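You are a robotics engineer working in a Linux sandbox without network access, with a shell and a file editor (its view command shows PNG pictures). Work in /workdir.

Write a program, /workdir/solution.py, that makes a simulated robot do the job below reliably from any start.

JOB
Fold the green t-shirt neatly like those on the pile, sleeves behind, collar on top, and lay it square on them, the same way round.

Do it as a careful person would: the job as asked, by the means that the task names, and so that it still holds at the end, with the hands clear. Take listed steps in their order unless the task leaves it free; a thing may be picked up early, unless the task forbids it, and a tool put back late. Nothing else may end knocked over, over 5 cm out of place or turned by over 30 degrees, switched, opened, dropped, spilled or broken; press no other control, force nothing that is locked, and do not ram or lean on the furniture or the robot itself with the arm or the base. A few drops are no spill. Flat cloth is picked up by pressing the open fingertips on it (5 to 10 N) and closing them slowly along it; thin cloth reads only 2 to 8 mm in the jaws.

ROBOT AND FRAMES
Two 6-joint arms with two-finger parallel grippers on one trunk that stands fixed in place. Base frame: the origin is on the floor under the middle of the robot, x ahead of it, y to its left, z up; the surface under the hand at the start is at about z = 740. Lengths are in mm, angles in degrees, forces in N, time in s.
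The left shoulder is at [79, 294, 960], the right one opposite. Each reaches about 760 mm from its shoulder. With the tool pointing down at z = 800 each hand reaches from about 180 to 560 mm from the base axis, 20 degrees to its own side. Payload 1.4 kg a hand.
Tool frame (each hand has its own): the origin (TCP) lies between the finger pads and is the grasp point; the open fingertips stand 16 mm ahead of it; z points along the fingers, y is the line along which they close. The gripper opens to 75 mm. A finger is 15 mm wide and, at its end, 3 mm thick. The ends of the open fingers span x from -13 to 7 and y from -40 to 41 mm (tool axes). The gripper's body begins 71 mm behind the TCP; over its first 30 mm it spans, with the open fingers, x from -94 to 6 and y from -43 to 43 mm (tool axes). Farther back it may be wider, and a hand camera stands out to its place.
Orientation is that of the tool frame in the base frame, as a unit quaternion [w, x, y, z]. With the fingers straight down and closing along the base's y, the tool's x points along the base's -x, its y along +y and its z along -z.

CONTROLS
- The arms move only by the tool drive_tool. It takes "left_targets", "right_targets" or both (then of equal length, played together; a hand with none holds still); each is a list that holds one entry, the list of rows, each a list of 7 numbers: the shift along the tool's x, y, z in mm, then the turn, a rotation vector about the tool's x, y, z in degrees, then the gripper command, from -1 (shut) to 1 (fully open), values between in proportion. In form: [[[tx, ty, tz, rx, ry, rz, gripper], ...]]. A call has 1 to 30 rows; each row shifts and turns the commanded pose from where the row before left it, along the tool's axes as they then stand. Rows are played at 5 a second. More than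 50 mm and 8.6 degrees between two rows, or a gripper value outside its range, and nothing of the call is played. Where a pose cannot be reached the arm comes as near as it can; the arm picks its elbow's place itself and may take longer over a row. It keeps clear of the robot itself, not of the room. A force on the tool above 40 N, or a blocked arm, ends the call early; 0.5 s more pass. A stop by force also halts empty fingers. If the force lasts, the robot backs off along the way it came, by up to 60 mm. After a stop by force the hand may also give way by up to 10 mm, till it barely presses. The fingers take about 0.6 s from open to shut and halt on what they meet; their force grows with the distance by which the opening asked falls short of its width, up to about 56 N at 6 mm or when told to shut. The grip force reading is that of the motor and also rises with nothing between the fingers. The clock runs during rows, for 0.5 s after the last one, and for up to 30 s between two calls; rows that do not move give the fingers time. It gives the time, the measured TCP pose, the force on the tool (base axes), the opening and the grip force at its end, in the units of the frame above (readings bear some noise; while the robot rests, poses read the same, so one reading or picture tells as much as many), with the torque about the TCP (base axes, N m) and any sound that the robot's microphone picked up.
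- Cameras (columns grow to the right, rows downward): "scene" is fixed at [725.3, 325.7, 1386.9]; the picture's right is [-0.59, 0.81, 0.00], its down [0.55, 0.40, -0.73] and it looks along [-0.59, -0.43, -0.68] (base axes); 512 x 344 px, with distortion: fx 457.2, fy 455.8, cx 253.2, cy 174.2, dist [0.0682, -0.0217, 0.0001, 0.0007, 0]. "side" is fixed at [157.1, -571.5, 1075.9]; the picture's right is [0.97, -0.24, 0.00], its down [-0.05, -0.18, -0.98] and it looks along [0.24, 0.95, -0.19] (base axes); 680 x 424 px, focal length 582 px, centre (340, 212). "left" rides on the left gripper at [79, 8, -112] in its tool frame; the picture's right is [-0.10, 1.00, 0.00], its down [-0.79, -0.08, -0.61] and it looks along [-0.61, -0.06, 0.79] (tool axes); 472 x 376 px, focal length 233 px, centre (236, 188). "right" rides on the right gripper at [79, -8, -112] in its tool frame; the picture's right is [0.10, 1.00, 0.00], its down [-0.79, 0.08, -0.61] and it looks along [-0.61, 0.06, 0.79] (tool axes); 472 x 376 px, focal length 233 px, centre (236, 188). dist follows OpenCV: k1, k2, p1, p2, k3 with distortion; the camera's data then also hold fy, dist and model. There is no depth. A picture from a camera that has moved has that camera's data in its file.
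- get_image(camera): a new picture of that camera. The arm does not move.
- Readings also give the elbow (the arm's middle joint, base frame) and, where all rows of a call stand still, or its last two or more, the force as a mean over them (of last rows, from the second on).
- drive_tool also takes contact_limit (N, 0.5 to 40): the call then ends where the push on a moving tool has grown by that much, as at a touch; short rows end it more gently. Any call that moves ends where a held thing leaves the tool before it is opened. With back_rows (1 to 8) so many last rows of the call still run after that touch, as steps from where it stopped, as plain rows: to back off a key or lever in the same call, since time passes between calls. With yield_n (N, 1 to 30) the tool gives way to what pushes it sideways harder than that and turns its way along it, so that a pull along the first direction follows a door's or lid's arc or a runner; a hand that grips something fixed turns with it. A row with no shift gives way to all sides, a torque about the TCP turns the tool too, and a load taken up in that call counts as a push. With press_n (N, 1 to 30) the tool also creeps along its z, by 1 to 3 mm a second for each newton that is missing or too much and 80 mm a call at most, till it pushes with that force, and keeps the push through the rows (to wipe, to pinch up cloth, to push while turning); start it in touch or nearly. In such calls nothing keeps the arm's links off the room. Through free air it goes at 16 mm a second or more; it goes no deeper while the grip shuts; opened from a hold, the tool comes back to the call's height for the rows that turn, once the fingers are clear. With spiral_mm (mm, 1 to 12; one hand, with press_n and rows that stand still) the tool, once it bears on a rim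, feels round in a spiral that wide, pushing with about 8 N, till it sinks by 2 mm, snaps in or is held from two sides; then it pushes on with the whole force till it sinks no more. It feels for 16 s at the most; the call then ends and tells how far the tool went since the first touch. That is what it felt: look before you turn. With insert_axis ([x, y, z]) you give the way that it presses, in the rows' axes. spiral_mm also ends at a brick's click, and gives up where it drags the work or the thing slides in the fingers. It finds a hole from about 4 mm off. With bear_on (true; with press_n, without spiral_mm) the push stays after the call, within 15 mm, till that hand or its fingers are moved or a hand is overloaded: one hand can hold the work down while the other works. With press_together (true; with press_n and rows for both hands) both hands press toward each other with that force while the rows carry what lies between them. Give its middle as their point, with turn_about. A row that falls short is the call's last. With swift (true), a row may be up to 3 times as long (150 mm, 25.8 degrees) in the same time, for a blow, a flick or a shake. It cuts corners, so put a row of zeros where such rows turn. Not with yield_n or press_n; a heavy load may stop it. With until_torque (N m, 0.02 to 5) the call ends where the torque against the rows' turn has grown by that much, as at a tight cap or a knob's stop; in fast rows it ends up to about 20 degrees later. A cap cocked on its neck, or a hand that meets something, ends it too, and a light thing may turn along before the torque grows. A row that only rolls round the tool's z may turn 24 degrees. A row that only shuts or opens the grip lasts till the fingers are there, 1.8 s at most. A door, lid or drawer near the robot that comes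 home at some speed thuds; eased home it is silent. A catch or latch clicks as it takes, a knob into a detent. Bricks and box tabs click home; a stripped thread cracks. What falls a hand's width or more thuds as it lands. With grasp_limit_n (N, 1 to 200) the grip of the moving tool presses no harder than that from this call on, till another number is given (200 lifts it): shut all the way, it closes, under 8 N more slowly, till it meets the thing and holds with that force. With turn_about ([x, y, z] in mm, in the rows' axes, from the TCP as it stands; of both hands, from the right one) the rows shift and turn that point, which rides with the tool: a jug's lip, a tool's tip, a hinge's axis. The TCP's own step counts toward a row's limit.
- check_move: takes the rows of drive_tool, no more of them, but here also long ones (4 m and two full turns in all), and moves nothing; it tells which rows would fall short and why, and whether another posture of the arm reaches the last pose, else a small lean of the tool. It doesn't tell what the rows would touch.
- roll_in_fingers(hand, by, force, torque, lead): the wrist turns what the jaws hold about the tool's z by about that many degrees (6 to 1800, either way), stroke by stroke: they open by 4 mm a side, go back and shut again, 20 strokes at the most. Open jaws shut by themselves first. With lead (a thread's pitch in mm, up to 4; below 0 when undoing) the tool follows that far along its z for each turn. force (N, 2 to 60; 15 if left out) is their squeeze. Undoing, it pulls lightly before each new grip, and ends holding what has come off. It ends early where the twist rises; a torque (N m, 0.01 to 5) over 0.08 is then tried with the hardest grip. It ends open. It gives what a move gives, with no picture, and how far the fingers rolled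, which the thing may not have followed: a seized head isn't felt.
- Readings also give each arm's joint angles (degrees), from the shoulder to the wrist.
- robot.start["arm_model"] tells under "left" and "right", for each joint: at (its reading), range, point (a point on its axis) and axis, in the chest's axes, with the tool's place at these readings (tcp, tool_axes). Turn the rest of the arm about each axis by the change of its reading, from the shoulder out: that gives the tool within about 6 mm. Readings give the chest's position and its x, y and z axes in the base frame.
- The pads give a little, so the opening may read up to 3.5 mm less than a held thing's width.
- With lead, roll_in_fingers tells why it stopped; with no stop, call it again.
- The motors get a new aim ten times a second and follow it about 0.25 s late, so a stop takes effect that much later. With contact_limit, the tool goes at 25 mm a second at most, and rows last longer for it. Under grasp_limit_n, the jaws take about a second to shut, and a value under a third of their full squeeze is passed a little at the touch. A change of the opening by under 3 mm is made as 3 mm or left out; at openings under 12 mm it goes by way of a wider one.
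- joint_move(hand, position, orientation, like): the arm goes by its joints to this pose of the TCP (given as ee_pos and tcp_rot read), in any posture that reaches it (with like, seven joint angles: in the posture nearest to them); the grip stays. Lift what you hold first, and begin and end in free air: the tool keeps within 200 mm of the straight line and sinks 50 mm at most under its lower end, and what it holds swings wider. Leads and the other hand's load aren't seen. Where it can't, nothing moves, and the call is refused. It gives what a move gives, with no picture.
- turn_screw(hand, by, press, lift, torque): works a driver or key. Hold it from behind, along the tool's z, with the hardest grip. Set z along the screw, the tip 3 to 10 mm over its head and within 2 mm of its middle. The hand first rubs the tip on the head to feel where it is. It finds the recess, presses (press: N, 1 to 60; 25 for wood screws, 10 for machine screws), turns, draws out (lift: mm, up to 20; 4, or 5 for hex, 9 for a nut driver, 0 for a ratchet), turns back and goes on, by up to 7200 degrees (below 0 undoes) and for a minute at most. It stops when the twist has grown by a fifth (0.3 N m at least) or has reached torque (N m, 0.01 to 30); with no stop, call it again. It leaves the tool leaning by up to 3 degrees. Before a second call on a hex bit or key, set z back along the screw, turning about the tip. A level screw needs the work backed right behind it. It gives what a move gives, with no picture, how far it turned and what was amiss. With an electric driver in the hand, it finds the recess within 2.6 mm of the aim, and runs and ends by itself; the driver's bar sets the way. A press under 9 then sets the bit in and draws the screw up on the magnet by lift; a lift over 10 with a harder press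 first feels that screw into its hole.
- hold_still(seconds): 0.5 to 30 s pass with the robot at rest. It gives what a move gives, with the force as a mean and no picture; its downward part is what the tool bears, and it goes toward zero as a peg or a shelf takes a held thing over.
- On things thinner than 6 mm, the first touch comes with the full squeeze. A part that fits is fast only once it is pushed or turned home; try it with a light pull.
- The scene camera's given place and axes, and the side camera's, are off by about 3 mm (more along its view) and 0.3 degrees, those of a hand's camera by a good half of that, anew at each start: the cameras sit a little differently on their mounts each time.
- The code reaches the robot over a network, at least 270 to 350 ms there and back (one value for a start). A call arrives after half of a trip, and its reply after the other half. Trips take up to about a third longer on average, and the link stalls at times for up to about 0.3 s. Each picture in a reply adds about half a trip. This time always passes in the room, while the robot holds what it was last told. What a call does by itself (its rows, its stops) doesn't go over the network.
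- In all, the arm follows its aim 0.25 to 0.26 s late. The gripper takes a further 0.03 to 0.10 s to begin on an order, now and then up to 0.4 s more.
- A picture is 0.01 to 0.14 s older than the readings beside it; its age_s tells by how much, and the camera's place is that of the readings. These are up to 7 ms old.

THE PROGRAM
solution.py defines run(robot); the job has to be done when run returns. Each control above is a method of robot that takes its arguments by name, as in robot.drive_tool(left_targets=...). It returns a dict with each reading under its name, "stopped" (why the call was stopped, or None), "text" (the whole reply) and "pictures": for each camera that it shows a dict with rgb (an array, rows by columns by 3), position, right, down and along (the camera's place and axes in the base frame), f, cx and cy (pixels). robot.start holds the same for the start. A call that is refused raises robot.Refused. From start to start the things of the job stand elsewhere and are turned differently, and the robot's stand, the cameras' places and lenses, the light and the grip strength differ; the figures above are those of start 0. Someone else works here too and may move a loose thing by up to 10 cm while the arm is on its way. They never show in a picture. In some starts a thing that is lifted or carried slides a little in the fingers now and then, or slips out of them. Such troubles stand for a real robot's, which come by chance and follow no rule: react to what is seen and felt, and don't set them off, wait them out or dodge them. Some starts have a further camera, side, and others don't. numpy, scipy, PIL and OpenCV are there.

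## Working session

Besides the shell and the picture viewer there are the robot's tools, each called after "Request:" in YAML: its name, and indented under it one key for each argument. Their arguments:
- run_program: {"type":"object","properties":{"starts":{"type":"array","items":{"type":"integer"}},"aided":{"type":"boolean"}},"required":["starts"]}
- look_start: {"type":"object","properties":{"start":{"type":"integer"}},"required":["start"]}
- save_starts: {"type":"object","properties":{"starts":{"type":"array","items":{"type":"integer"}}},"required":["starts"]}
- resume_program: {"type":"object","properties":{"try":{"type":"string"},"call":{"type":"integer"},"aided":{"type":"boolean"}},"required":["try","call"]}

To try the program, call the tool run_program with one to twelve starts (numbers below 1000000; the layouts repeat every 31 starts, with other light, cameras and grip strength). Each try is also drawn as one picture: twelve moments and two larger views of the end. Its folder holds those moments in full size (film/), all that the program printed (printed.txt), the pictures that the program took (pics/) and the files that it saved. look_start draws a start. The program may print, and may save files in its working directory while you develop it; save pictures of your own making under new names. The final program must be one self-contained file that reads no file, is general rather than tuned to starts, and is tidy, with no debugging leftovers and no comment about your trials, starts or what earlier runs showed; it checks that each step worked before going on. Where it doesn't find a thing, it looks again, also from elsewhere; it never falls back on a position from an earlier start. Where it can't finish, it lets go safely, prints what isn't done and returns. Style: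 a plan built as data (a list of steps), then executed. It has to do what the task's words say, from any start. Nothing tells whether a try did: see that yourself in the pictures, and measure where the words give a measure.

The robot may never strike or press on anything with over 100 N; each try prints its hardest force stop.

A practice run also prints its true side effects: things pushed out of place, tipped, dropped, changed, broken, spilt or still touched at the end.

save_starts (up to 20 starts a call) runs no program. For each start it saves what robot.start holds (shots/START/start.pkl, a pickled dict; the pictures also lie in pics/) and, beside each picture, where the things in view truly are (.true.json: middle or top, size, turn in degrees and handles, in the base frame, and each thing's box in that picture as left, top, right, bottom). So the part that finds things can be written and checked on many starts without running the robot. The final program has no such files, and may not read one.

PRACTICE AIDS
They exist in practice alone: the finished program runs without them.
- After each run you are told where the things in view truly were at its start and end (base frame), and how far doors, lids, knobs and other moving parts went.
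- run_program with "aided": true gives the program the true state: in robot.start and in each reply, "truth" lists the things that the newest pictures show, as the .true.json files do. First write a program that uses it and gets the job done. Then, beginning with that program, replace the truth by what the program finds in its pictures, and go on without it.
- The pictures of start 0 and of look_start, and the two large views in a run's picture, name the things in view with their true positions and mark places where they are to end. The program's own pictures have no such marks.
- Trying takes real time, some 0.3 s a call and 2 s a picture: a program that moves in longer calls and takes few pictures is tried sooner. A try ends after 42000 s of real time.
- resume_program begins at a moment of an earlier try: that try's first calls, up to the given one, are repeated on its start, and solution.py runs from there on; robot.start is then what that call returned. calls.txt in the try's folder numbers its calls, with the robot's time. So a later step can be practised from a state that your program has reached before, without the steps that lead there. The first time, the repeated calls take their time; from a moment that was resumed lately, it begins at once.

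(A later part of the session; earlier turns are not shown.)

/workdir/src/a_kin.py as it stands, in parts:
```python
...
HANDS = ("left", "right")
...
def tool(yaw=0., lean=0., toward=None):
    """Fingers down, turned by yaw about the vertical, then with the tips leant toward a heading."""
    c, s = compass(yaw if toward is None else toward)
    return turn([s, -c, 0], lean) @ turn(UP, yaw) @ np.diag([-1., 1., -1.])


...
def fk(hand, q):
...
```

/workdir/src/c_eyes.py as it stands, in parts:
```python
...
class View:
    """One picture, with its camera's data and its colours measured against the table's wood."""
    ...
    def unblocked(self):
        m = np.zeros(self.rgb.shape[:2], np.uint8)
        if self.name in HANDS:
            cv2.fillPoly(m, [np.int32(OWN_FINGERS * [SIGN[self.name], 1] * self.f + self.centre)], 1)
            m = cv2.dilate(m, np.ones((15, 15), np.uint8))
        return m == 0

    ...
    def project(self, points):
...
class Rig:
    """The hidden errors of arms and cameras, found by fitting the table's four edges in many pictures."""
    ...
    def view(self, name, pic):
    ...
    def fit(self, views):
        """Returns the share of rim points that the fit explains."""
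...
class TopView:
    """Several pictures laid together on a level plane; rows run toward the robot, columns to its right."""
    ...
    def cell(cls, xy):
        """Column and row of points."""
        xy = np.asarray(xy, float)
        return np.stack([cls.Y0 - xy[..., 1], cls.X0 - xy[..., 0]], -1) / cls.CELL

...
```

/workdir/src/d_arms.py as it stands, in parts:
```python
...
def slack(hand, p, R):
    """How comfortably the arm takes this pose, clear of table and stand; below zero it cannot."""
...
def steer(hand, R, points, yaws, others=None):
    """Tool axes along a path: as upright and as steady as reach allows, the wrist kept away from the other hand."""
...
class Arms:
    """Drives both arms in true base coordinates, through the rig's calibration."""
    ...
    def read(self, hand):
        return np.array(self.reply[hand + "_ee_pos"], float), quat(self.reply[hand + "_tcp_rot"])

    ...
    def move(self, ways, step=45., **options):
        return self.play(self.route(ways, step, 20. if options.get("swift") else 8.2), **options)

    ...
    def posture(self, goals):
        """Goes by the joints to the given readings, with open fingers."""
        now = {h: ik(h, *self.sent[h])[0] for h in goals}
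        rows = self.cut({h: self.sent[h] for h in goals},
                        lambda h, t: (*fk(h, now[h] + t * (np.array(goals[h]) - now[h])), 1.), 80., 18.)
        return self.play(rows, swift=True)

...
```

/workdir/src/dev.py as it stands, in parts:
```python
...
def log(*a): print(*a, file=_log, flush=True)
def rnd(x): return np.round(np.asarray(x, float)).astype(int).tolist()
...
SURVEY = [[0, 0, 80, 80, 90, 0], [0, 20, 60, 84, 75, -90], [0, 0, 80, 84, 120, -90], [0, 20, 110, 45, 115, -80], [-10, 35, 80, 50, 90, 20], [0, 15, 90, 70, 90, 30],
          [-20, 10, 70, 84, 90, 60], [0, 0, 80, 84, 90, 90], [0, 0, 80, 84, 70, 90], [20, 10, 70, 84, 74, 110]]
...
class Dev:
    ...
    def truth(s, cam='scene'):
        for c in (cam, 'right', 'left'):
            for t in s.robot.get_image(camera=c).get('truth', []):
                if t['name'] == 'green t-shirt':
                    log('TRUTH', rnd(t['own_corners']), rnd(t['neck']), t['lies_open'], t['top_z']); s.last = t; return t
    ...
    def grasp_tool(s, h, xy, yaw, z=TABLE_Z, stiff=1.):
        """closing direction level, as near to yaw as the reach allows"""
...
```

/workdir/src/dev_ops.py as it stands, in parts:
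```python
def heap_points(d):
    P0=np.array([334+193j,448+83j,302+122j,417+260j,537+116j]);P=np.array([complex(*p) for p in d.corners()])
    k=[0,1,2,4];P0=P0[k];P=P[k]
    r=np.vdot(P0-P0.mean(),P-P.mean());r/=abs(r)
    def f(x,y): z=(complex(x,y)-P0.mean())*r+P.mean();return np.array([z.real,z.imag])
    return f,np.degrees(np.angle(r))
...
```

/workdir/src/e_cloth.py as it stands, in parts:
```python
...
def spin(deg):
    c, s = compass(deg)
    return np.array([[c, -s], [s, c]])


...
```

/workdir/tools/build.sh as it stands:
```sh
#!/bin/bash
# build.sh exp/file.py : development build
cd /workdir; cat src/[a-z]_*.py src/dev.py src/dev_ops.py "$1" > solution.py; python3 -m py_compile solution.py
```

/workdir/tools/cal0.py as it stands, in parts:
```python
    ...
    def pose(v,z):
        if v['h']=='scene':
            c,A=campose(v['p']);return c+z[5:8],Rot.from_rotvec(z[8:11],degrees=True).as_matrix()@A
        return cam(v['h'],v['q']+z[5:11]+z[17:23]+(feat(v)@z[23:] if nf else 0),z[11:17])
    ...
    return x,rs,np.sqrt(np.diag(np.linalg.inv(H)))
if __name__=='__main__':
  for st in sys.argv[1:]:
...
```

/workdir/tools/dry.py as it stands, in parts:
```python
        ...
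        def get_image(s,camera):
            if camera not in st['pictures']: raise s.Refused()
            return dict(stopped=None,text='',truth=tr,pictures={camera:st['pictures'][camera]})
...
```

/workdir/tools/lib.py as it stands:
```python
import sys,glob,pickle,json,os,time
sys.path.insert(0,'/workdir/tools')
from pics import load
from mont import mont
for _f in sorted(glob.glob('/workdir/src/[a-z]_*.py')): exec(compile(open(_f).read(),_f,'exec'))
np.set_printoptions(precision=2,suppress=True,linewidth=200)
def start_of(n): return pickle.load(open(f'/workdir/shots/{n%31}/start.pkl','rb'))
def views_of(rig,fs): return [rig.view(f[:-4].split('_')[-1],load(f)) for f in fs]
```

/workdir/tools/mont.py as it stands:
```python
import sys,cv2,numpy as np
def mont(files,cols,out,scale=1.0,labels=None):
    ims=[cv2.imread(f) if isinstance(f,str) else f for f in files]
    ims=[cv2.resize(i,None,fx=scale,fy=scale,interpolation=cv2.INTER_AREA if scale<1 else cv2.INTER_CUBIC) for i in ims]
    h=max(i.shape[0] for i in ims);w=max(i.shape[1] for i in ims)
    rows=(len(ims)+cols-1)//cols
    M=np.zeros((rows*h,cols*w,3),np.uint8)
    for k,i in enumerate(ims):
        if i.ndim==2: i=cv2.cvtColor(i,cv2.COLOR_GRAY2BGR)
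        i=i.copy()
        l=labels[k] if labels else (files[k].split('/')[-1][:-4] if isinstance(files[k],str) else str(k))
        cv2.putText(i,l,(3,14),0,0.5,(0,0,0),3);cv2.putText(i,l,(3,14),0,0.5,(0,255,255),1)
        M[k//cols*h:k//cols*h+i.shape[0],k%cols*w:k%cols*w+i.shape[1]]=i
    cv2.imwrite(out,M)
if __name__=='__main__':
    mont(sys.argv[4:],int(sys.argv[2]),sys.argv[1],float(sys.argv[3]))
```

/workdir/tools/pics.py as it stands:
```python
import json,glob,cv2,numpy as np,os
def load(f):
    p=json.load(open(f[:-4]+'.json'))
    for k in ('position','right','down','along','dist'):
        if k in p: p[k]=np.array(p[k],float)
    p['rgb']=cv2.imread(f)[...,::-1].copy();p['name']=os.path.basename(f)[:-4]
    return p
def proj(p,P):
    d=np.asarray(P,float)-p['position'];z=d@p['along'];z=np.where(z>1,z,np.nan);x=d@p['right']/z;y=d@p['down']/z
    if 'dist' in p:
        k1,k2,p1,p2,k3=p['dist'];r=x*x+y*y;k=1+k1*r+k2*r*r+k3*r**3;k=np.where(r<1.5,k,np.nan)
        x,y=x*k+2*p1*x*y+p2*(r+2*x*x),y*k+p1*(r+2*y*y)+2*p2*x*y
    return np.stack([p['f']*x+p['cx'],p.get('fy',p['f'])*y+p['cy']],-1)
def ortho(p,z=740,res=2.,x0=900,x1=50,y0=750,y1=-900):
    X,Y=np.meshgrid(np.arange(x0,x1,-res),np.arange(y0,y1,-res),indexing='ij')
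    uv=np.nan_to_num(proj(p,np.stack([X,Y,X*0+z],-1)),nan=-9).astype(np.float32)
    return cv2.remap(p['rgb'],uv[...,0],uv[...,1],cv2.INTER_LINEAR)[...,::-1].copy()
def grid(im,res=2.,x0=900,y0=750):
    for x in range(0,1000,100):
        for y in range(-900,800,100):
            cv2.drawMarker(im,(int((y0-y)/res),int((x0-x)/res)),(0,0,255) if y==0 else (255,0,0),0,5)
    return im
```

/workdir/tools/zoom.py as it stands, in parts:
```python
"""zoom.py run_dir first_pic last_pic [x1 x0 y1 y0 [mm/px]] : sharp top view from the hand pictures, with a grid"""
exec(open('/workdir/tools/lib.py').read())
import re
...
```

View /workdir/v/a.png

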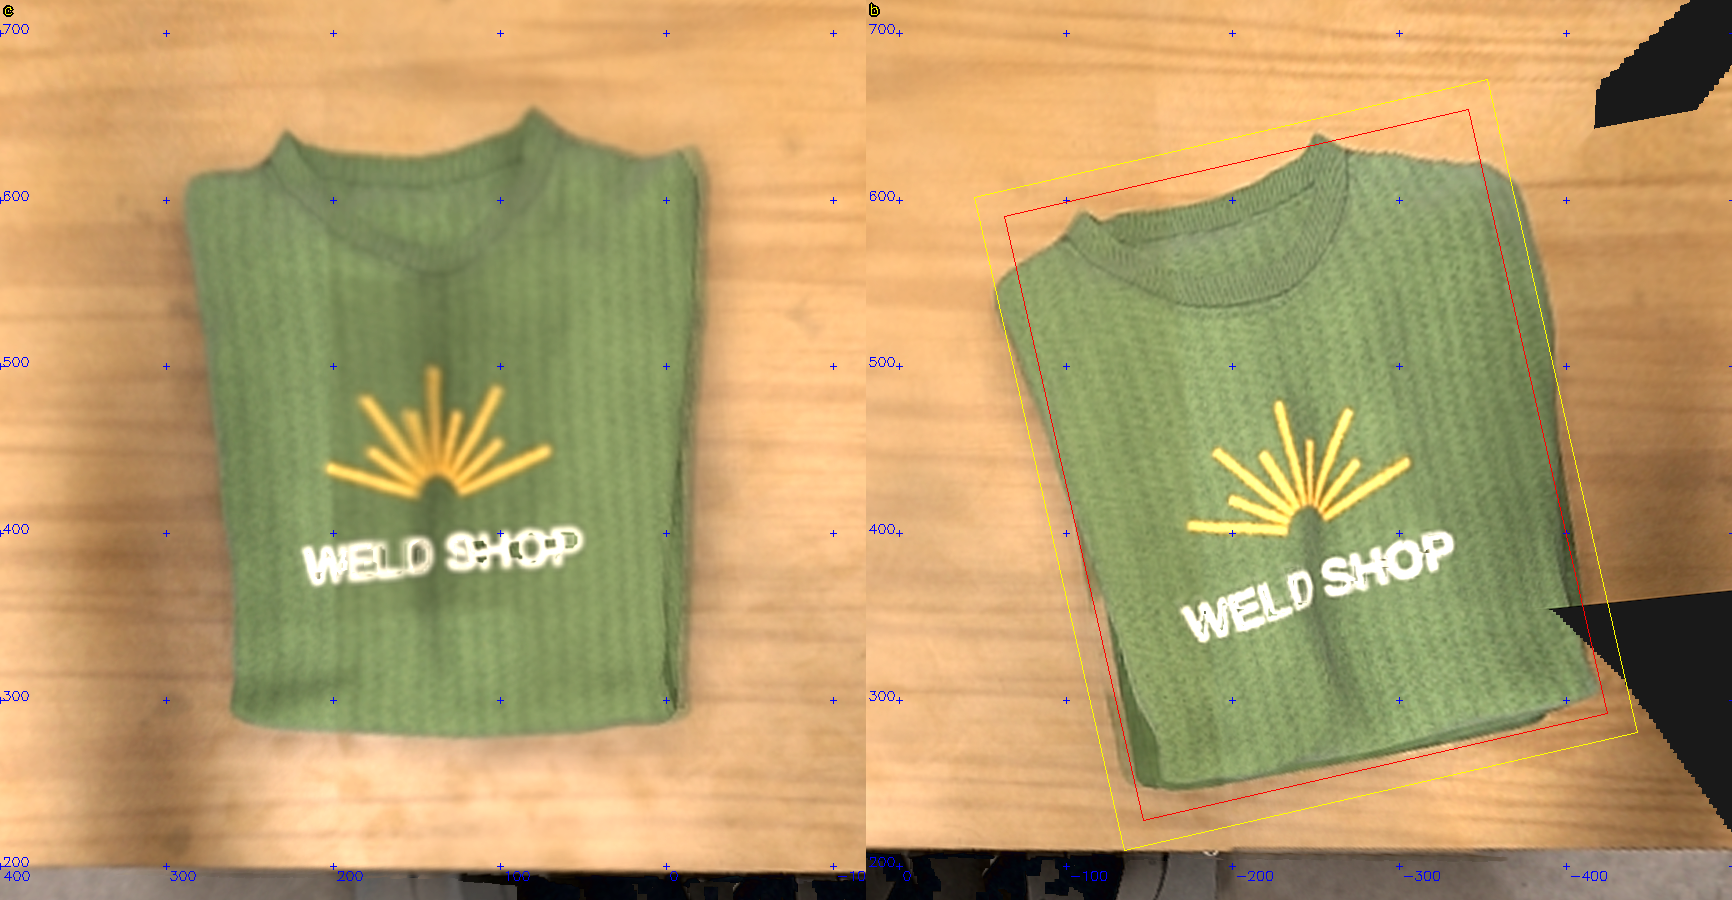

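```bash
cd /workdir; cat > tools/cover.py <<'E'
exec(open('/workdir/tools/lib.py').read())
rig=Rig(start_of(0));st=start_of(0)
def fake(h,q):
    v=View(h,st['pictures'][h],rig.wood);p,R=fk(h,np.array(q,float));pl,ax=rig.mount[h];v.pose=(p+R@pl,R@ax);return v,p,R
X,Y=np.meshgrid(np.arange(900,140,-5.),np.arange(700,-860,-5.),indexing='ij');G=np.stack([X,Y,0*X+743],-1).astype(np.float32)
def cover(h,q):
    v,p,R=fake(h,q);uv=v.project(G);ok=cv2.remap(np.uint8(v.unblocked()),uv,None,cv2.INTER_NEAREST)>0
    ray=G-v.pose[0];inc=np.degrees(np.arccos(-ray[...,2]/np.linalg.norm(ray,axis=-1)))
    return np.where(ok,inc,90),v,p,R
def draw(inc,t):
    im=cv2.applyColorMap(np.uint8(np.clip(inc/60,0,1)*255),cv2.COLORMAP_JET);im[inc>=89]=0
    for x in range(200,900,100):
        for y in range(-800,700,200): cv2.circle(im,((700-y)//5,(900-x)//5),1+(y==0),(255,255,255),-1)
    return im
if __name__=='__main__':
    Q=eval(sys.argv[1]);ims=[];L=[];best=90
    for h,q in Q:
        inc,v,p,R=cover(h,q);best=np.minimum(best,inc);ims.append(draw(inc,''));L.append(h[0]+str(q).replace(' ',''));print(h,q,v.pose[0].round(),p.round(),round(float(slack(h,p,R))))
    mont(ims+[draw(best,'')],4,'/workdir/v/a.png',1.4,L+['all'])
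E
python3 tools/cover.py "[('left',q) for q in ([-25,5,75,84,110,65],[-10,5,75,84,70,-100],[-25,5,75,84,80,-112],[0,5,75,84,105,90],[25,5,75,84,105,112],[0,5,75,84,88,90],[20,10,70,84,90,108],[-15,10,70,84,90,0],[0,15,65,84,105,90],[0,20,55,84,105,90],[0,0,80,84,105,90])]"
```

```text
left [-25, 5, 75, 84, 110, 65] [ 333.  335. 1153.] [ 345.  454. 1085.] 4
left [-10, 5, 75, 84, 70, -100] [ 385.  453. 1173.] [ 406.  345. 1091.] 4
left [-25, 5, 75, 84, 80, -112] [ 348.  545. 1198.] [ 379.  461. 1094.] 4
left [0, 5, 75, 84, 105, 90] [ 370.  195. 1171.] [ 402.  301. 1088.] 4
left [25, 5, 75, 84, 105, 112] [ 340.   61. 1185.] [ 385.  152. 1093.] 4
left [0, 5, 75, 84, 88, 90] [ 361.  176. 1204.] [ 400.  250. 1095.] 4
left [20, 10, 70, 84, 90, 108] [ 359.   65. 1207.] [ 399.  132. 1094.] 4
left [-15, 10, 70, 84, 90, 0] [ 265.  362. 1165.] [ 370.  383. 1079.] 4
left [0, 15, 65, 84, 105, 90] [ 416.  195. 1163.] [ 447.  301. 1080.] 4
left [0, 20, 55, 84, 105, 90] [ 441.  195. 1180.] [ 480.  301. 1100.] 4
left [0, 0, 80, 84, 105, 90] [ 347.  195. 1172.] [ 379.  301. 1089.] 4
```

View /workdir/v/a.png

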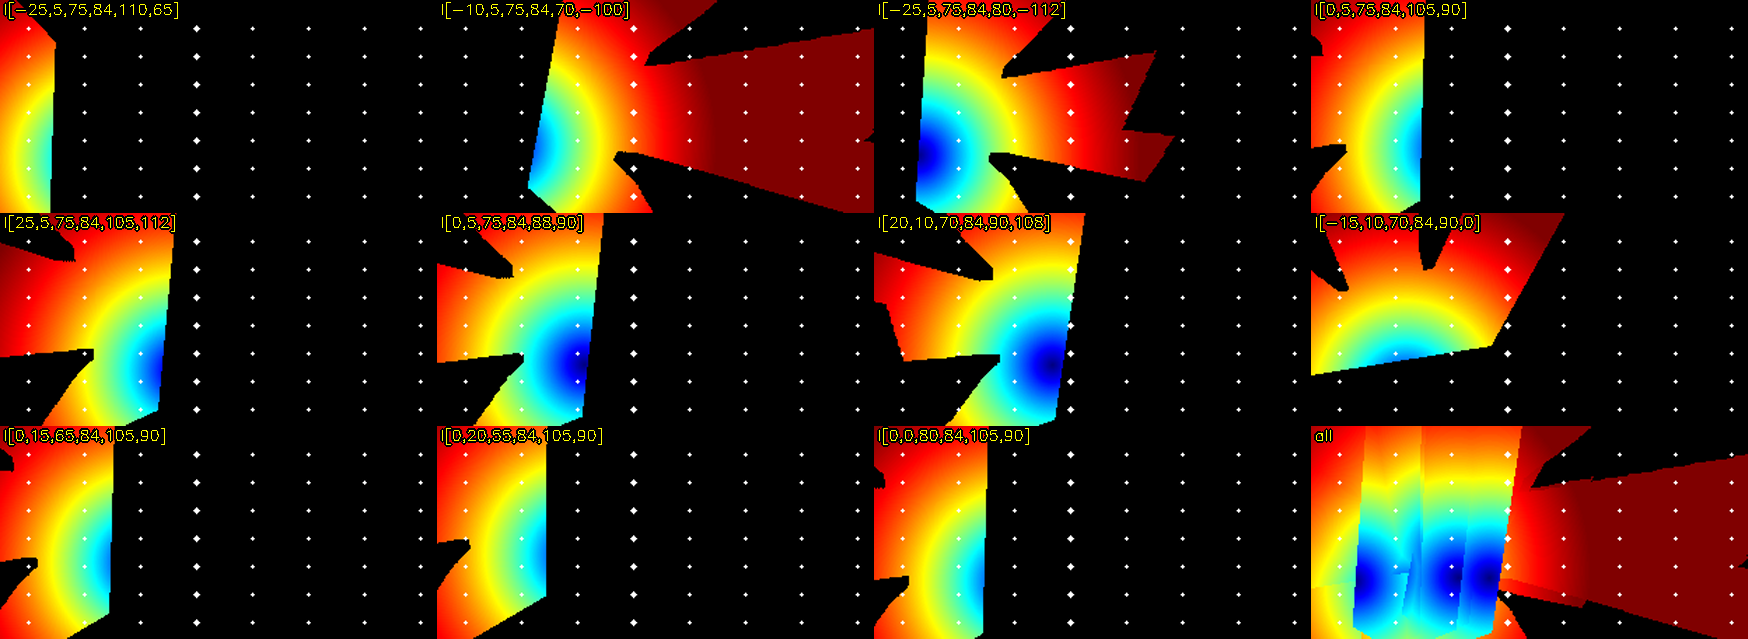

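```bash
cd /workdir; python3 tools/cover.py "[('left',q) for q in ([-38,20,60,84,68,52],[-12,15,65,84,68,78],[14,15,65,84,68,104],[-50,25,55,84,68,40])]+[('right',q) for q in ([14,15,65,84,68,104],[-12,15,65,84,68,78],[-38,20,60,84,68,52],[-55,30,50,84,72,35],[-25,30,50,84,68,65],[0,30,50,84,68,90],[25,25,55,84,68,115])]"
```

```text
left [-38, 20, 60, 84, 68, 52] [ 352.  394. 1201.] [ 413.  456. 1095.] 4
left [-12, 15, 65, 84, 68, 78] [ 390.  237. 1231.] [ 442.  277. 1110.] 4
left [14, 15, 65, 84, 68, 104] [ 380.   84. 1247.] [ 412.  107. 1116.] 4
left [-50, 25, 55, 84, 68, 40] [ 317.  469. 1181.] [ 379.  542. 1082.] 4
right [14, 15, 65, 84, 68, 104] [ 379.  -84. 1247.] [ 412. -107. 1116.] 4
right [-12, 15, 65, 84, 68, 78] [ 390. -238. 1231.] [ 442. -277. 1110.] 4
right [-38, 20, 60, 84, 68, 52] [ 351. -394. 1201.] [ 413. -456. 1095.] 4
right [-55, 30, 50, 84, 72, 35] [ 302. -511. 1160.] [ 357. -593. 1065.] 4
right [-25, 30, 50, 84, 68, 65] [ 427. -339. 1194.] [ 486. -389. 1080.] 4
right [0, 30, 50, 84, 68, 90] [ 457. -166. 1213.] [ 501. -197. 1087.] 4
right [25, 25, 55, 84, 68, 115] [ 394.   -5. 1235.] [ 416.  -24. 1101.] 3
```

View /workdir/v/a.png

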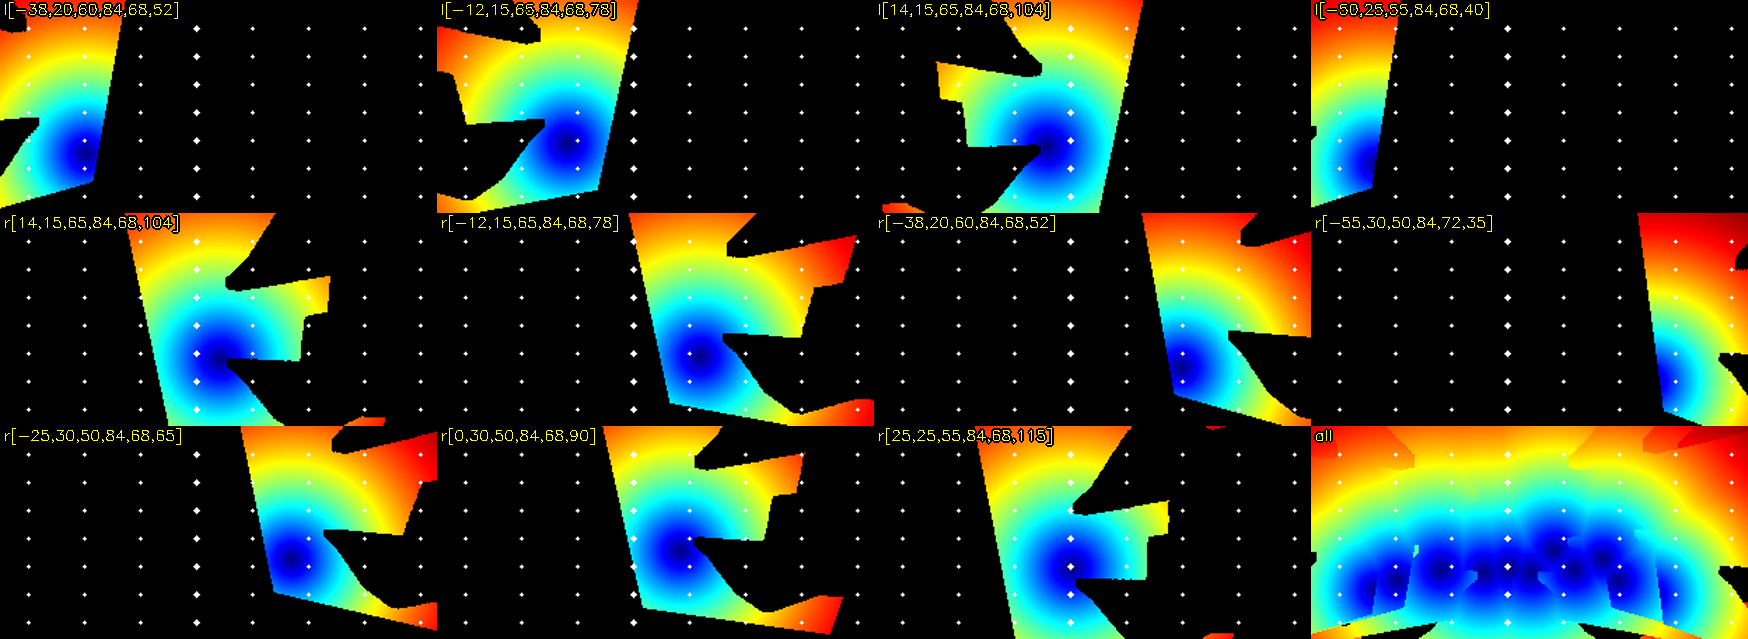

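```bash
cd /workdir; cat > exp/e19.py <<'E'
def sweep_q(j): return [j,22,58,84,66,90+j]
@guarded
def run(robot):
    WALL[0]=900
    rig=Rig(robot.start);a=Arms(robot,rig);V=[];T={}
    def look(h):
        r=robot.get_image(camera=h)
        for t in r.get('truth',[]): T[t['name'][:6]+(str(int(t['centre'][2])//20) if t['name'].startswith('folded') else '')]=t
        return rig.view(h,r['pictures'][h])
    for q in SURVEY:
        a.posture({h:q for h in HANDS});V+=[look(h) for h in HANDS]
    for l,r in ((14,-50),(-8,-30),(-30,-8),(-50,14)):
        a.posture({'left':sweep_q(l),'right':sweep_q(r)});V+=[look(h) for h in HANDS]
    V.append(look('scene'));share=rig.fit(V);log('fit',share,rig.x);pickle.dump(rig.__dict__,open('rig.pkl','wb'))
    out=[dict(T)];d=Dev.__new__(Dev);d.a=a;d.rig=rig;d.robot=robot
    f,rot=heap_points(d);c=T.get('folded38',{'centre':[500,-400]})['centre']
    for h,xy,yaw,z in (('right',f(385,-132),rot,860),('left',f(346,193),rot-20,850),('right',np.array(c[:2]),0,880)):
        a.posture({k:[-25,5,75,84,90,60] for k in HANDS if k!=h})
        y,lean=d.grasp_tool(h,xy,yaw);R=tool(y,lean)
        a.move({h:[(np.array([*xy,z]),steer(h,R,[np.array([*xy,z])],[y])[0],.6)]},75,swift=True);look(h);out.append(dict(T))
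    a.posture({h:[0,5,75,84,90,0] for h in HANDS});look('right');look('left');out.append(dict(T))
    pickle.dump(out,open('truth.pkl','wb'))
    print('fit %.2f'%share,[ (k,rnd(np.subtract(out[-1][k].get('centre',out[-1][k].get('neck')),v.get('centre',v.get('neck'))))) for k,v in out[0].items() if k.startswith(('green','folded'))])
E
tools/build.sh exp/e19.py; timeout 300 python3 tools/dry.py 0 5; cut -c1-200 /tmp/dry/x_start0/log.txt | tail -12
```

```text
fit 0.90 [('green ', [0, 0, 0])]
0 sim 34 cpu 0.3 0 slack
fit 0.90 [('green ', [0, 0, 0]), ('folded38', [0, 0, 0]), ('folded37', [0, 0, 0])]
5 sim 34 cpu 0.3 0 slack
 21.4s real   0 rows 3 [''] | l [373, 529, 1089] lean 28 err [0, 0, 0] F [0, 0, -2] gap 75.0 | r [439, -96, 1107] lean 28 err [0, 0, 0] F [1, 0, 0] gap 75.0
fit 0.9 [ 195.   895.  -704.   592.     0.     0.    -0.1    0.     0.     0.     0.     0.     0.     0.     0.     0.     0.     0.    -0.1    0.     0.     0.     0.     0.     0.     0.     0.    
    0.     0.     0.     0.     0.     0.     0. ]
TRUTH [[334, 193, 741], [448, 83, 745], [302, 122, 744], [417, 260, 741]] [537, 116, 741] 0.24 818.0
 22.6s real   0 rows 2 [''] | l [365, 400, 1087] lean 15 err [0, 0, 0] F [0, 0, -2] gap 75.0
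 24.4s real   0 rows 5 [''] | r [385, -132, 860] lean 0 err [0, 0, 0] F [1, 0, 0] gap 60.0
 26.4s real   0 rows 6 [''] | r [365, -400, 1087] lean 15 err [0, 0, 0] F [1, 0, 0] gap 75.0
 28.4s real   0 rows 6 [''] | l [346, 193, 850] lean 0 err [0, 0, 0] F [0, 0, -2] gap 60.0
 30.6s real   0 rows 7 [''] | l [365, 400, 1087] lean 15 err [0, 0, 0] F [0, 0, -2] gap 75.0
 32.4s real   0 rows 5 [''] | r [500, -400, 880] lean 0 err [0, 0, 0] F [1, 0, 0] gap 60.0
 34.2s real   0 rows 5 [''] | l [357, 300, 1081] lean 15 err [0, 0, 0] F [0, 0, -2] gap 75.0 | r [357, -300, 1081] lean 15 err [0, 0, 0] F [1, 0, 0] gap 75.0
wall 0
```

Request:
run_program:
  starts: [310,311,312,313,314,315,316,317,318,319,320,321]
  aided: true

```text
start 310: the program ran to its end; ended at 53 s after 56 calls; force stops 0; side effects: none; picture: runs/028_start310/film.png
truly, at the start (base frame, mm): green t-shirt middle [424.0, 78.0, 761.0], its own corners (two of the hem, then the upper outer ends) [[334.0, 193.0, 741.0], [448.0, 83.0, 745.0], [302.0, 122.0, 744.0], [417.0, 260.0, 741.0]], the middle of its top edge [537.0, 116.0, 741.0], 24% lying open
truly, at the end (base frame, mm): green t-shirt middle [424.0, 78.0, 761.0], its own corners (two of the hem, then the upper outer ends) [[334.0, 193.0, 741.0], [448.0, 83.0, 745.0], [302.0, 122.0, 744.0], [417.0, 260.0, 741.0]], the middle of its top edge [537.0, 116.0, 741.0], 24% lying open; folded green t-shirt middle [508.0, -434.0, 769.0], turned -84.0 degrees; folded green t-shirt middle [511.0, -424.0, 749.0], turned -86.0 degrees
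fit 0.87 [('green ', [0, 0, 0]), ('folded38', [0, 0, 0]), ('folded37', [0, 0, 0])]

start 311: the program ran to its end; ended at 55 s after 56 calls; force stops 0; side effects: none; picture: runs/028_start311/film.png
truly, at the start (base frame, mm): green t-shirt middle [406.0, 56.0, 761.0], its own corners (two of the hem, then the upper outer ends) [[277.0, 124.0, 741.0], [425.0, 71.0, 745.0], [277.0, 46.0, 744.0], [325.0, 218.0, 741.0]], the middle of its top edge [493.0, 137.0, 741.0], 24% lying open; folded green t-shirt middle [423.0, -490.0, 769.0], turned -87.0 degrees; folded green t-shirt middle [427.0, -483.0, 749.0], turned -89.0 degrees
truly, at the end (base frame, mm): green t-shirt middle [406.0, 56.0, 761.0], its own corners (two of the hem, then the upper outer ends) [[277.0, 124.0, 741.0], [425.0, 71.0, 745.0], [277.0, 46.0, 744.0], [325.0, 218.0, 741.0]], the middle of its top edge [493.0, 137.0, 741.0], 24% lying open; folded green t-shirt middle [423.0, -490.0, 769.0], turned -87.0 degrees; folded green t-shirt middle [427.0, -483.0, 749.0], turned -89.0 degrees
fit 0.92 [('green ', [0, 0, 0]), ('folded38', [0, 0, 0]), ('folded37', [0, 0, 0])]

start 312: the program ran to its end; ended at 53 s after 56 calls; force stops 0; side effects: none; picture: runs/028_start312/film.png
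truly, at the start (base frame, mm): green t-shirt middle [455.0, 87.0, 761.0], its own corners (two of the hem, then the upper outer ends) [[319.0, 140.0, 741.0], [473.0, 104.0, 745.0], [328.0, 62.0, 744.0], [356.0, 239.0, 741.0]], the middle of its top edge [533.0, 177.0, 741.0], 24% lying open; folded green t-shirt middle [462.0, -370.0, 769.0], turned -96.0 degrees; folded green t-shirt middle [466.0, -371.0, 749.0], turned -99.0 degrees
truly, at the end (base frame, mm): green t-shirt middle [455.0, 87.0, 761.0], its own corners (two of the hem, then the upper outer ends) [[319.0, 140.0, 741.0], [473.0, 104.0, 745.0], [328.0, 62.0, 744.0], [356.0, 239.0, 741.0]], the middle of its top edge [533.0, 177.0, 741.0], 24% lying open; folded green t-shirt middle [462.0, -370.0, 769.0], turned -96.0 degrees; folded green t-shirt middle [466.0, -371.0, 749.0], turned -99.0 degrees
fit 0.85 [('green ', [0, 0, 0]), ('folded38', [0, 0, 0]), ('folded37', [0, 0, 0])]

start 313: the program ran to its end; ended at 55 s after 56 calls; force stops 0; side effects: none; picture: runs/028_start313/film.png
truly, at the start (base frame, mm): green t-shirt middle [458.0, 9.0, 761.0], its own corners (two of the hem, then the upper outer ends) [[336.0, 90.0, 741.0], [479.0, 22.0, 745.0], [328.0, 13.0, 744.0], [394.0, 179.0, 741.0]], the middle of its top edge [553.0, 81.0, 741.0], 24% lying open; folded green t-shirt middle [452.0, -436.0, 769.0], turned -76.0 degrees; folded green t-shirt middle [453.0, -427.0, 749.0], turned -79.0 degrees
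truly, at the end (base frame, mm): green t-shirt middle [458.0, 9.0, 761.0], its own corners (two of the hem, then the upper outer ends) [[336.0, 90.0, 741.0], [479.0, 22.0, 745.0], [328.0, 13.0, 744.0], [394.0, 179.0, 741.0]], the middle of its top edge [553.0, 81.0, 741.0], 24% lying open; folded green t-shirt middle [452.0, -436.0, 769.0], turned -76.0 degrees; folded green t-shirt middle [453.0, -427.0, 749.0], turned -79.0 degrees
fit 0.85 [('green ', [0, 0, 0]), ('folded38', [0, 0, 0]), ('folded37', [0, 0, 0])]

start 314: the program ran to its end; ended at 53 s after 56 calls; force stops 0; side effects: none; picture: runs/028_start314/film.png
truly, at the start (base frame, mm): green t-shirt middle [377.0, 16.0, 761.0], its own corners (two of the hem, then the upper outer ends) [[294.0, 136.0, 741.0], [401.0, 20.0, 745.0], [257.0, 67.0, 744.0], [380.0, 197.0, 741.0]], the middle of its top edge [492.0, 46.0, 741.0], 24% lying open; folded green t-shirt middle [439.0, -482.0, 769.0], turned -80.0 degrees; folded green t-shirt middle [441.0, -470.0, 749.0], turned -82.0 degrees
truly, at the end (base frame, mm): green t-shirt middle [377.0, 16.0, 761.0], its own corners (two of the hem, then the upper outer ends) [[294.0, 136.0, 741.0], [401.0, 20.0, 745.0], [257.0, 67.0, 744.0], [380.0, 197.0, 741.0]], the middle of its top edge [492.0, 46.0, 741.0], 24% lying open; folded green t-shirt middle [439.0, -482.0, 769.0], turned -80.0 degrees; folded green t-shirt middle [441.0, -470.0, 749.0], turned -82.0 degrees
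fit 0.77 [('green ', [0, 0, 0]), ('folded38', [0, 0, 0]), ('folded37', [0, 0, 0])]

start 315: the program ran to its end; ended at 57 s after 56 calls; force stops 0; side effects: none; picture: runs/028_start315/film.png
truly, at the start (base frame, mm): green t-shirt middle [442.0, 91.0, 761.0], its own corners (two of the hem, then the upper outer ends) [[342.0, 197.0, 741.0], [465.0, 98.0, 745.0], [316.0, 123.0, 744.0], [418.0, 271.0, 741.0]], the middle of its top edge [550.0, 138.0, 741.0], 24% lying open
truly, at the end (base frame, mm): green t-shirt middle [442.0, 91.0, 761.0], its own corners (two of the hem, then the upper outer ends) [[342.0, 197.0, 741.0], [465.0, 98.0, 745.0], [316.0, 123.0, 744.0], [418.0, 271.0, 741.0]], the middle of its top edge [550.0, 138.0, 741.0], 24% lying open; folded green t-shirt middle [495.0, -450.0, 769.0], turned -101.0 degrees; folded green t-shirt middle [499.0, -446.0, 749.0], turned -103.0 degrees
fit 0.83 [('green ', [0, 0, 0]), ('folded38', [0, 0, 0]), ('folded37', [0, 0, 0])]

start 316: the program ran to its end; ended at 55 s after 56 calls; force stops 0; side effects: none; picture: runs/028_start316/film.png
truly, at the start (base frame, mm): green t-shirt middle [434.0, 30.0, 761.0], its own corners (two of the hem, then the upper outer ends) [[324.0, 126.0, 741.0], [456.0, 40.0, 745.0], [306.0, 50.0, 744.0], [392.0, 207.0, 741.0]], the middle of its top edge [538.0, 88.0, 741.0], 24% lying open; folded green t-shirt middle [454.0, -556.0, 769.0], turned -95.0 degrees; folded green t-shirt middle [458.0, -559.0, 749.0], turned -98.0 degrees
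truly, at the end (base frame, mm): green t-shirt middle [434.0, 30.0, 761.0], its own corners (two of the hem, then the upper outer ends) [[324.0, 126.0, 741.0], [456.0, 40.0, 745.0], [306.0, 50.0, 744.0], [392.0, 207.0, 741.0]], the middle of its top edge [538.0, 88.0, 741.0], 24% lying open; folded green t-shirt middle [454.0, -556.0, 769.0], turned -95.0 degrees; folded green t-shirt middle [458.0, -559.0, 749.0], turned -98.0 degrees
fit 0.81 [('green ', [0, 0, 0]), ('folded38', [0, 0, 0]), ('folded37', [0, 0, 0])]

start 317: the program ran to its end; ended at 54 s after 56 calls; force stops 0; side effects: none; picture: runs/028_start317/film.png
truly, at the start (base frame, mm): green t-shirt middle [358.0, -4.0, 761.0], its own corners (two of the hem, then the upper outer ends) [[235.0, 76.0, 741.0], [378.0, 9.0, 745.0], [228.0, -2.0, 744.0], [292.0, 165.0, 741.0]], the middle of its top edge [452.0, 68.0, 741.0], 24% lying open
truly, at the end (base frame, mm): green t-shirt middle [358.0, -4.0, 761.0], its own corners (two of the hem, then the upper outer ends) [[235.0, 76.0, 741.0], [378.0, 9.0, 745.0], [228.0, -2.0, 744.0], [292.0, 165.0, 741.0]], the middle of its top edge [452.0, 68.0, 741.0], 24% lying open; folded green t-shirt middle [482.0, -489.0, 769.0], turned -82.0 degrees; folded green t-shirt middle [485.0, -477.0, 749.0], turned -85.0 degrees
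fit 0.84 [('green ', [0, 0, 0]), ('folded38', [0, 0, 0]), ('folded37', [0, 0, 0])]

start 318: the program ran to its end; ended at 57 s after 56 calls; force stops 0; side effects: none; picture: runs/028_start318/film.png
truly, at the start (base frame, mm): green t-shirt middle [389.0, -13.0, 761.0], its own corners (two of the hem, then the upper outer ends) [[249.0, 29.0, 741.0], [405.0, 5.0, 745.0], [264.0, -48.0, 744.0], [279.0, 131.0, 741.0]], the middle of its top edge [460.0, 82.0, 741.0], 24% lying open
truly, at the end (base frame, mm): green t-shirt middle [389.0, -13.0, 761.0], its own corners (two of the hem, then the upper outer ends) [[249.0, 29.0, 741.0], [405.0, 5.0, 745.0], [264.0, -48.0, 744.0], [279.0, 131.0, 741.0]], the middle of its top edge [460.0, 82.0, 741.0], 24% lying open; folded green t-shirt middle [472.0, -517.0, 769.0], turned -72.0 degrees; folded green t-shirt middle [472.0, -514.0, 749.0], turned -74.0 degrees
fit 0.79 [('green ', [0, 0, 0]), ('folded38', [0, 0, 0]), ('folded37', [0, 0, 0])]

start 319: the program ran to its end; ended at 53 s after 56 calls; force stops 0; side effects: none; picture: runs/028_start319/film.png
truly, at the start (base frame, mm): green t-shirt middle [399.0, -26.0, 761.0], its own corners (two of the hem, then the upper outer ends) [[283.0, 63.0, 741.0], [420.0, -15.0, 745.0], [270.0, -14.0, 744.0], [347.0, 148.0, 741.0]], the middle of its top edge [499.0, 39.0, 741.0], 24% lying open; folded green t-shirt middle [484.0, -427.0, 769.0], turned -75.0 degrees; folded green t-shirt middle [485.0, -420.0, 749.0], turned -78.0 degrees
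truly, at the end (base frame, mm): green t-shirt middle [399.0, -26.0, 761.0], its own corners (two of the hem, then the upper outer ends) [[283.0, 63.0, 741.0], [420.0, -15.0, 745.0], [270.0, -14.0, 744.0], [347.0, 148.0, 741.0]], the middle of its top edge [499.0, 39.0, 741.0], 24% lying open; folded green t-shirt middle [484.0, -427.0, 769.0], turned -75.0 degrees; folded green t-shirt middle [485.0, -420.0, 749.0], turned -78.0 degrees
fit 0.90 [('green ', [0, 0, 0]), ('folded38', [0, 0, 0]), ('folded37', [0, 0, 0])]

start 320: the program ran to its end; ended at 55 s after 56 calls; force stops 0; side effects: none; picture: runs/028_start320/film.png
truly, at the start (base frame, mm): green t-shirt middle [438.0, -28.0, 761.0], its own corners (two of the hem, then the upper outer ends) [[363.0, 98.0, 741.0], [462.0, -25.0, 745.0], [322.0, 31.0, 744.0], [452.0, 153.0, 741.0]], the middle of its top edge [554.0, -4.0, 741.0], 24% lying open; folded green t-shirt middle [505.0, -499.0, 769.0], turned -97.0 degrees; folded green t-shirt middle [510.0, -499.0, 749.0], turned -100.0 degrees
truly, at the end (base frame, mm): green t-shirt middle [438.0, -28.0, 761.0], its own corners (two of the hem, then the upper outer ends) [[363.0, 98.0, 741.0], [462.0, -25.0, 745.0], [322.0, 31.0, 744.0], [452.0, 153.0, 741.0]], the middle of its top edge [554.0, -4.0, 741.0], 24% lying open; folded green t-shirt middle [505.0, -499.0, 769.0], turned -97.0 degrees; folded green t-shirt middle [510.0, -499.0, 749.0], turned -100.0 degrees
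fit 0.79 [('green ', [0, 0, 0]), ('folded38', [0, 0, 0]), ('folded37', [0, 0, 0])]

start 321: the program ran to its end; ended at 55 s after 56 calls; force stops 0; side effects: none; picture: runs/028_start321/film.png
truly, at the start (base frame, mm): green t-shirt middle [506.0, -82.0, 761.0], its own corners (two of the hem, then the upper outer ends) [[386.0, 1.0, 741.0], [527.0, -70.0, 745.0], [376.0, -76.0, 744.0], [445.0, 89.0, 741.0]], the middle of its top edge [602.0, -12.0, 741.0], 24% lying open
truly, at the end (base frame, mm): green t-shirt middle [506.0, -82.0, 761.0], its own corners (two of the hem, then the upper outer ends) [[386.0, 1.0, 741.0], [527.0, -70.0, 745.0], [376.0, -76.0, 744.0], [445.0, 89.0, 741.0]], the middle of its top edge [602.0, -12.0, 741.0], 24% lying open
fit 0.88 [('green ', [0, 0, 0]), ('folded38', [0, 0, 0]), ('folded37', [0, 0, 0])]
```

```bash
cd /workdir; cat > tools/cal3.py <<'E'
exec(open('/workdir/tools/lib.py').read())
def run_rig(d):
    n=int(d.split('start')[-1]);rig=Rig(start_of(n));rig.__dict__.update(pickle.load(open(d+'/rig.pkl','rb')));return rig
def hand_pics(d): return [f for f in sorted(glob.glob(d+'/pics/*.png')) if f.endswith(('left.png','right.png')) and not os.path.basename(f).startswith('000')]
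def box(c,L=186,W=143): return c[:2]+(np.array([(1,1),(1,-1),(-1,-1),(-1,1)])*[L,W])@spin(c[2]).T
if __name__=='__main__':
  ims=[]
  for d in sorted(glob.glob('runs/028_*')):
    rig=run_rig(d);fs=hand_pics(d);T=pickle.load(open(d+'/truth.pkl','rb'))[0];V=views_of(rig,fs[20:28])
    tv=TopView(V,rig.table);im=tv.rgb[...,::-1].copy();t=T['green ']
    cs=cv2.findContours(np.uint8(tv.cloth),cv2.RETR_EXTERNAL,cv2.CHAIN_APPROX_NONE)[0];cv2.drawContours(im,cs,-1,(255,0,0),1)
    for p in t['own_corners']+[t['neck']]: cv2.circle(im,np.int32(tv.cell(p[:2])),2,(0,0,255),-1)
    t=T['folded38'];cv2.polylines(im,[np.int32(tv.cell(box(np.r_[t['centre'][:2],t['yaw']+90])))],True,(0,0,255))
    ims.append(im[60:450,20:830]);print(d[-3:],rig.x[:5].round(1),rig.x[5:11].round(1),rig.x[17:23].round(1))
  mont(ims,3,'v/a.png',1.,[str(i) for i in range(12)])
E
python3 tools/cal3.py
```

```text
310 [ 192.7  888.5 -707.7  589.1   -0.4] [ 0.4 -1.2  0.5 -1.  -1.2  6.2] [-0.1 -0.6  0.2  0.7  1.4  0.2]
311 [ 191.4  886.8 -750.7  551.4   -0.2] [ 0.3 -0.4  0.1 -0.2  1.  -2.8] [ 0.1 -0.7  0.8 -0.3  0.9  3.6]
312 [ 187.   880.6 -701.   591.    -0.6] [ 0.8 -0.4  0.2  0.4  0.5  4.1] [-0.6  0.2  0.3  3.2 -0.7  5.1]
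313 [ 174.9  870.9 -754.5  541.9   -0.7] [ 0.6 -0.7  0.3  2.8 -0.8  1.8] [-0.6 -0.2  0.4  4.9  0.4  2.6]
314 [ 142.8  831.5 -789.8  502.2    0.3] [-0.5 -0.  -1.   2.2 -1.3 -3.4] [ 0.3 -0.2 -0.3 -1.6 -0.4  0.5]
315 [ 134.7  829.9 -696.   600.1   -0.5] [ 0.6  0.1 -1.1  0.6  1.1 -2.3] [ 0.1 -0.4  0.5  4.4  0.2  5.5]
316 [ 138.2  834.  -800.7  502.2    0. ] [ 0.4 -0.1 -0.3  1.3  1.8  0.6] [-0.  -0.6  0.1  2.3  0.4  1.8]
317 [ 141.   833.9 -796.8  499.9    0.1] [-0.4 -0.4 -0.6  1.9 -1.2 -0.6] [ 0.1 -0.3 -0.6  0.5 -0.1  0.4]
318 [ 133.7  824.5 -793.3  507.5    0.4] [-0.1 -0.2 -0.8  5.7  1.7 -0.7] [ 0.6 -0.3 -0.3  1.6  0.2  1.7]
319 [ 191.7  886.2 -754.   542.9   -0.6] [ 0.7 -1.   0.7 -1.6  0.4  1.8] [-0.4 -0.7  0.7  1.   0.9 -2. ]
320 [ 133.2  831.5 -800.5  499.7   -0.1] [ 0.5 -0.1 -0.6  0.8  1.3  2.1] [ 0.2 -0.2  0.1  1.6  0.4  1.2]
321 [ 239.3  933.8 -849.   449.9    0.1] [ 0.2 -0.7  0.   1.8  1.8  3.9] [-0.2 -1.1  1.2  0.1 -1.6 -3.6]
```

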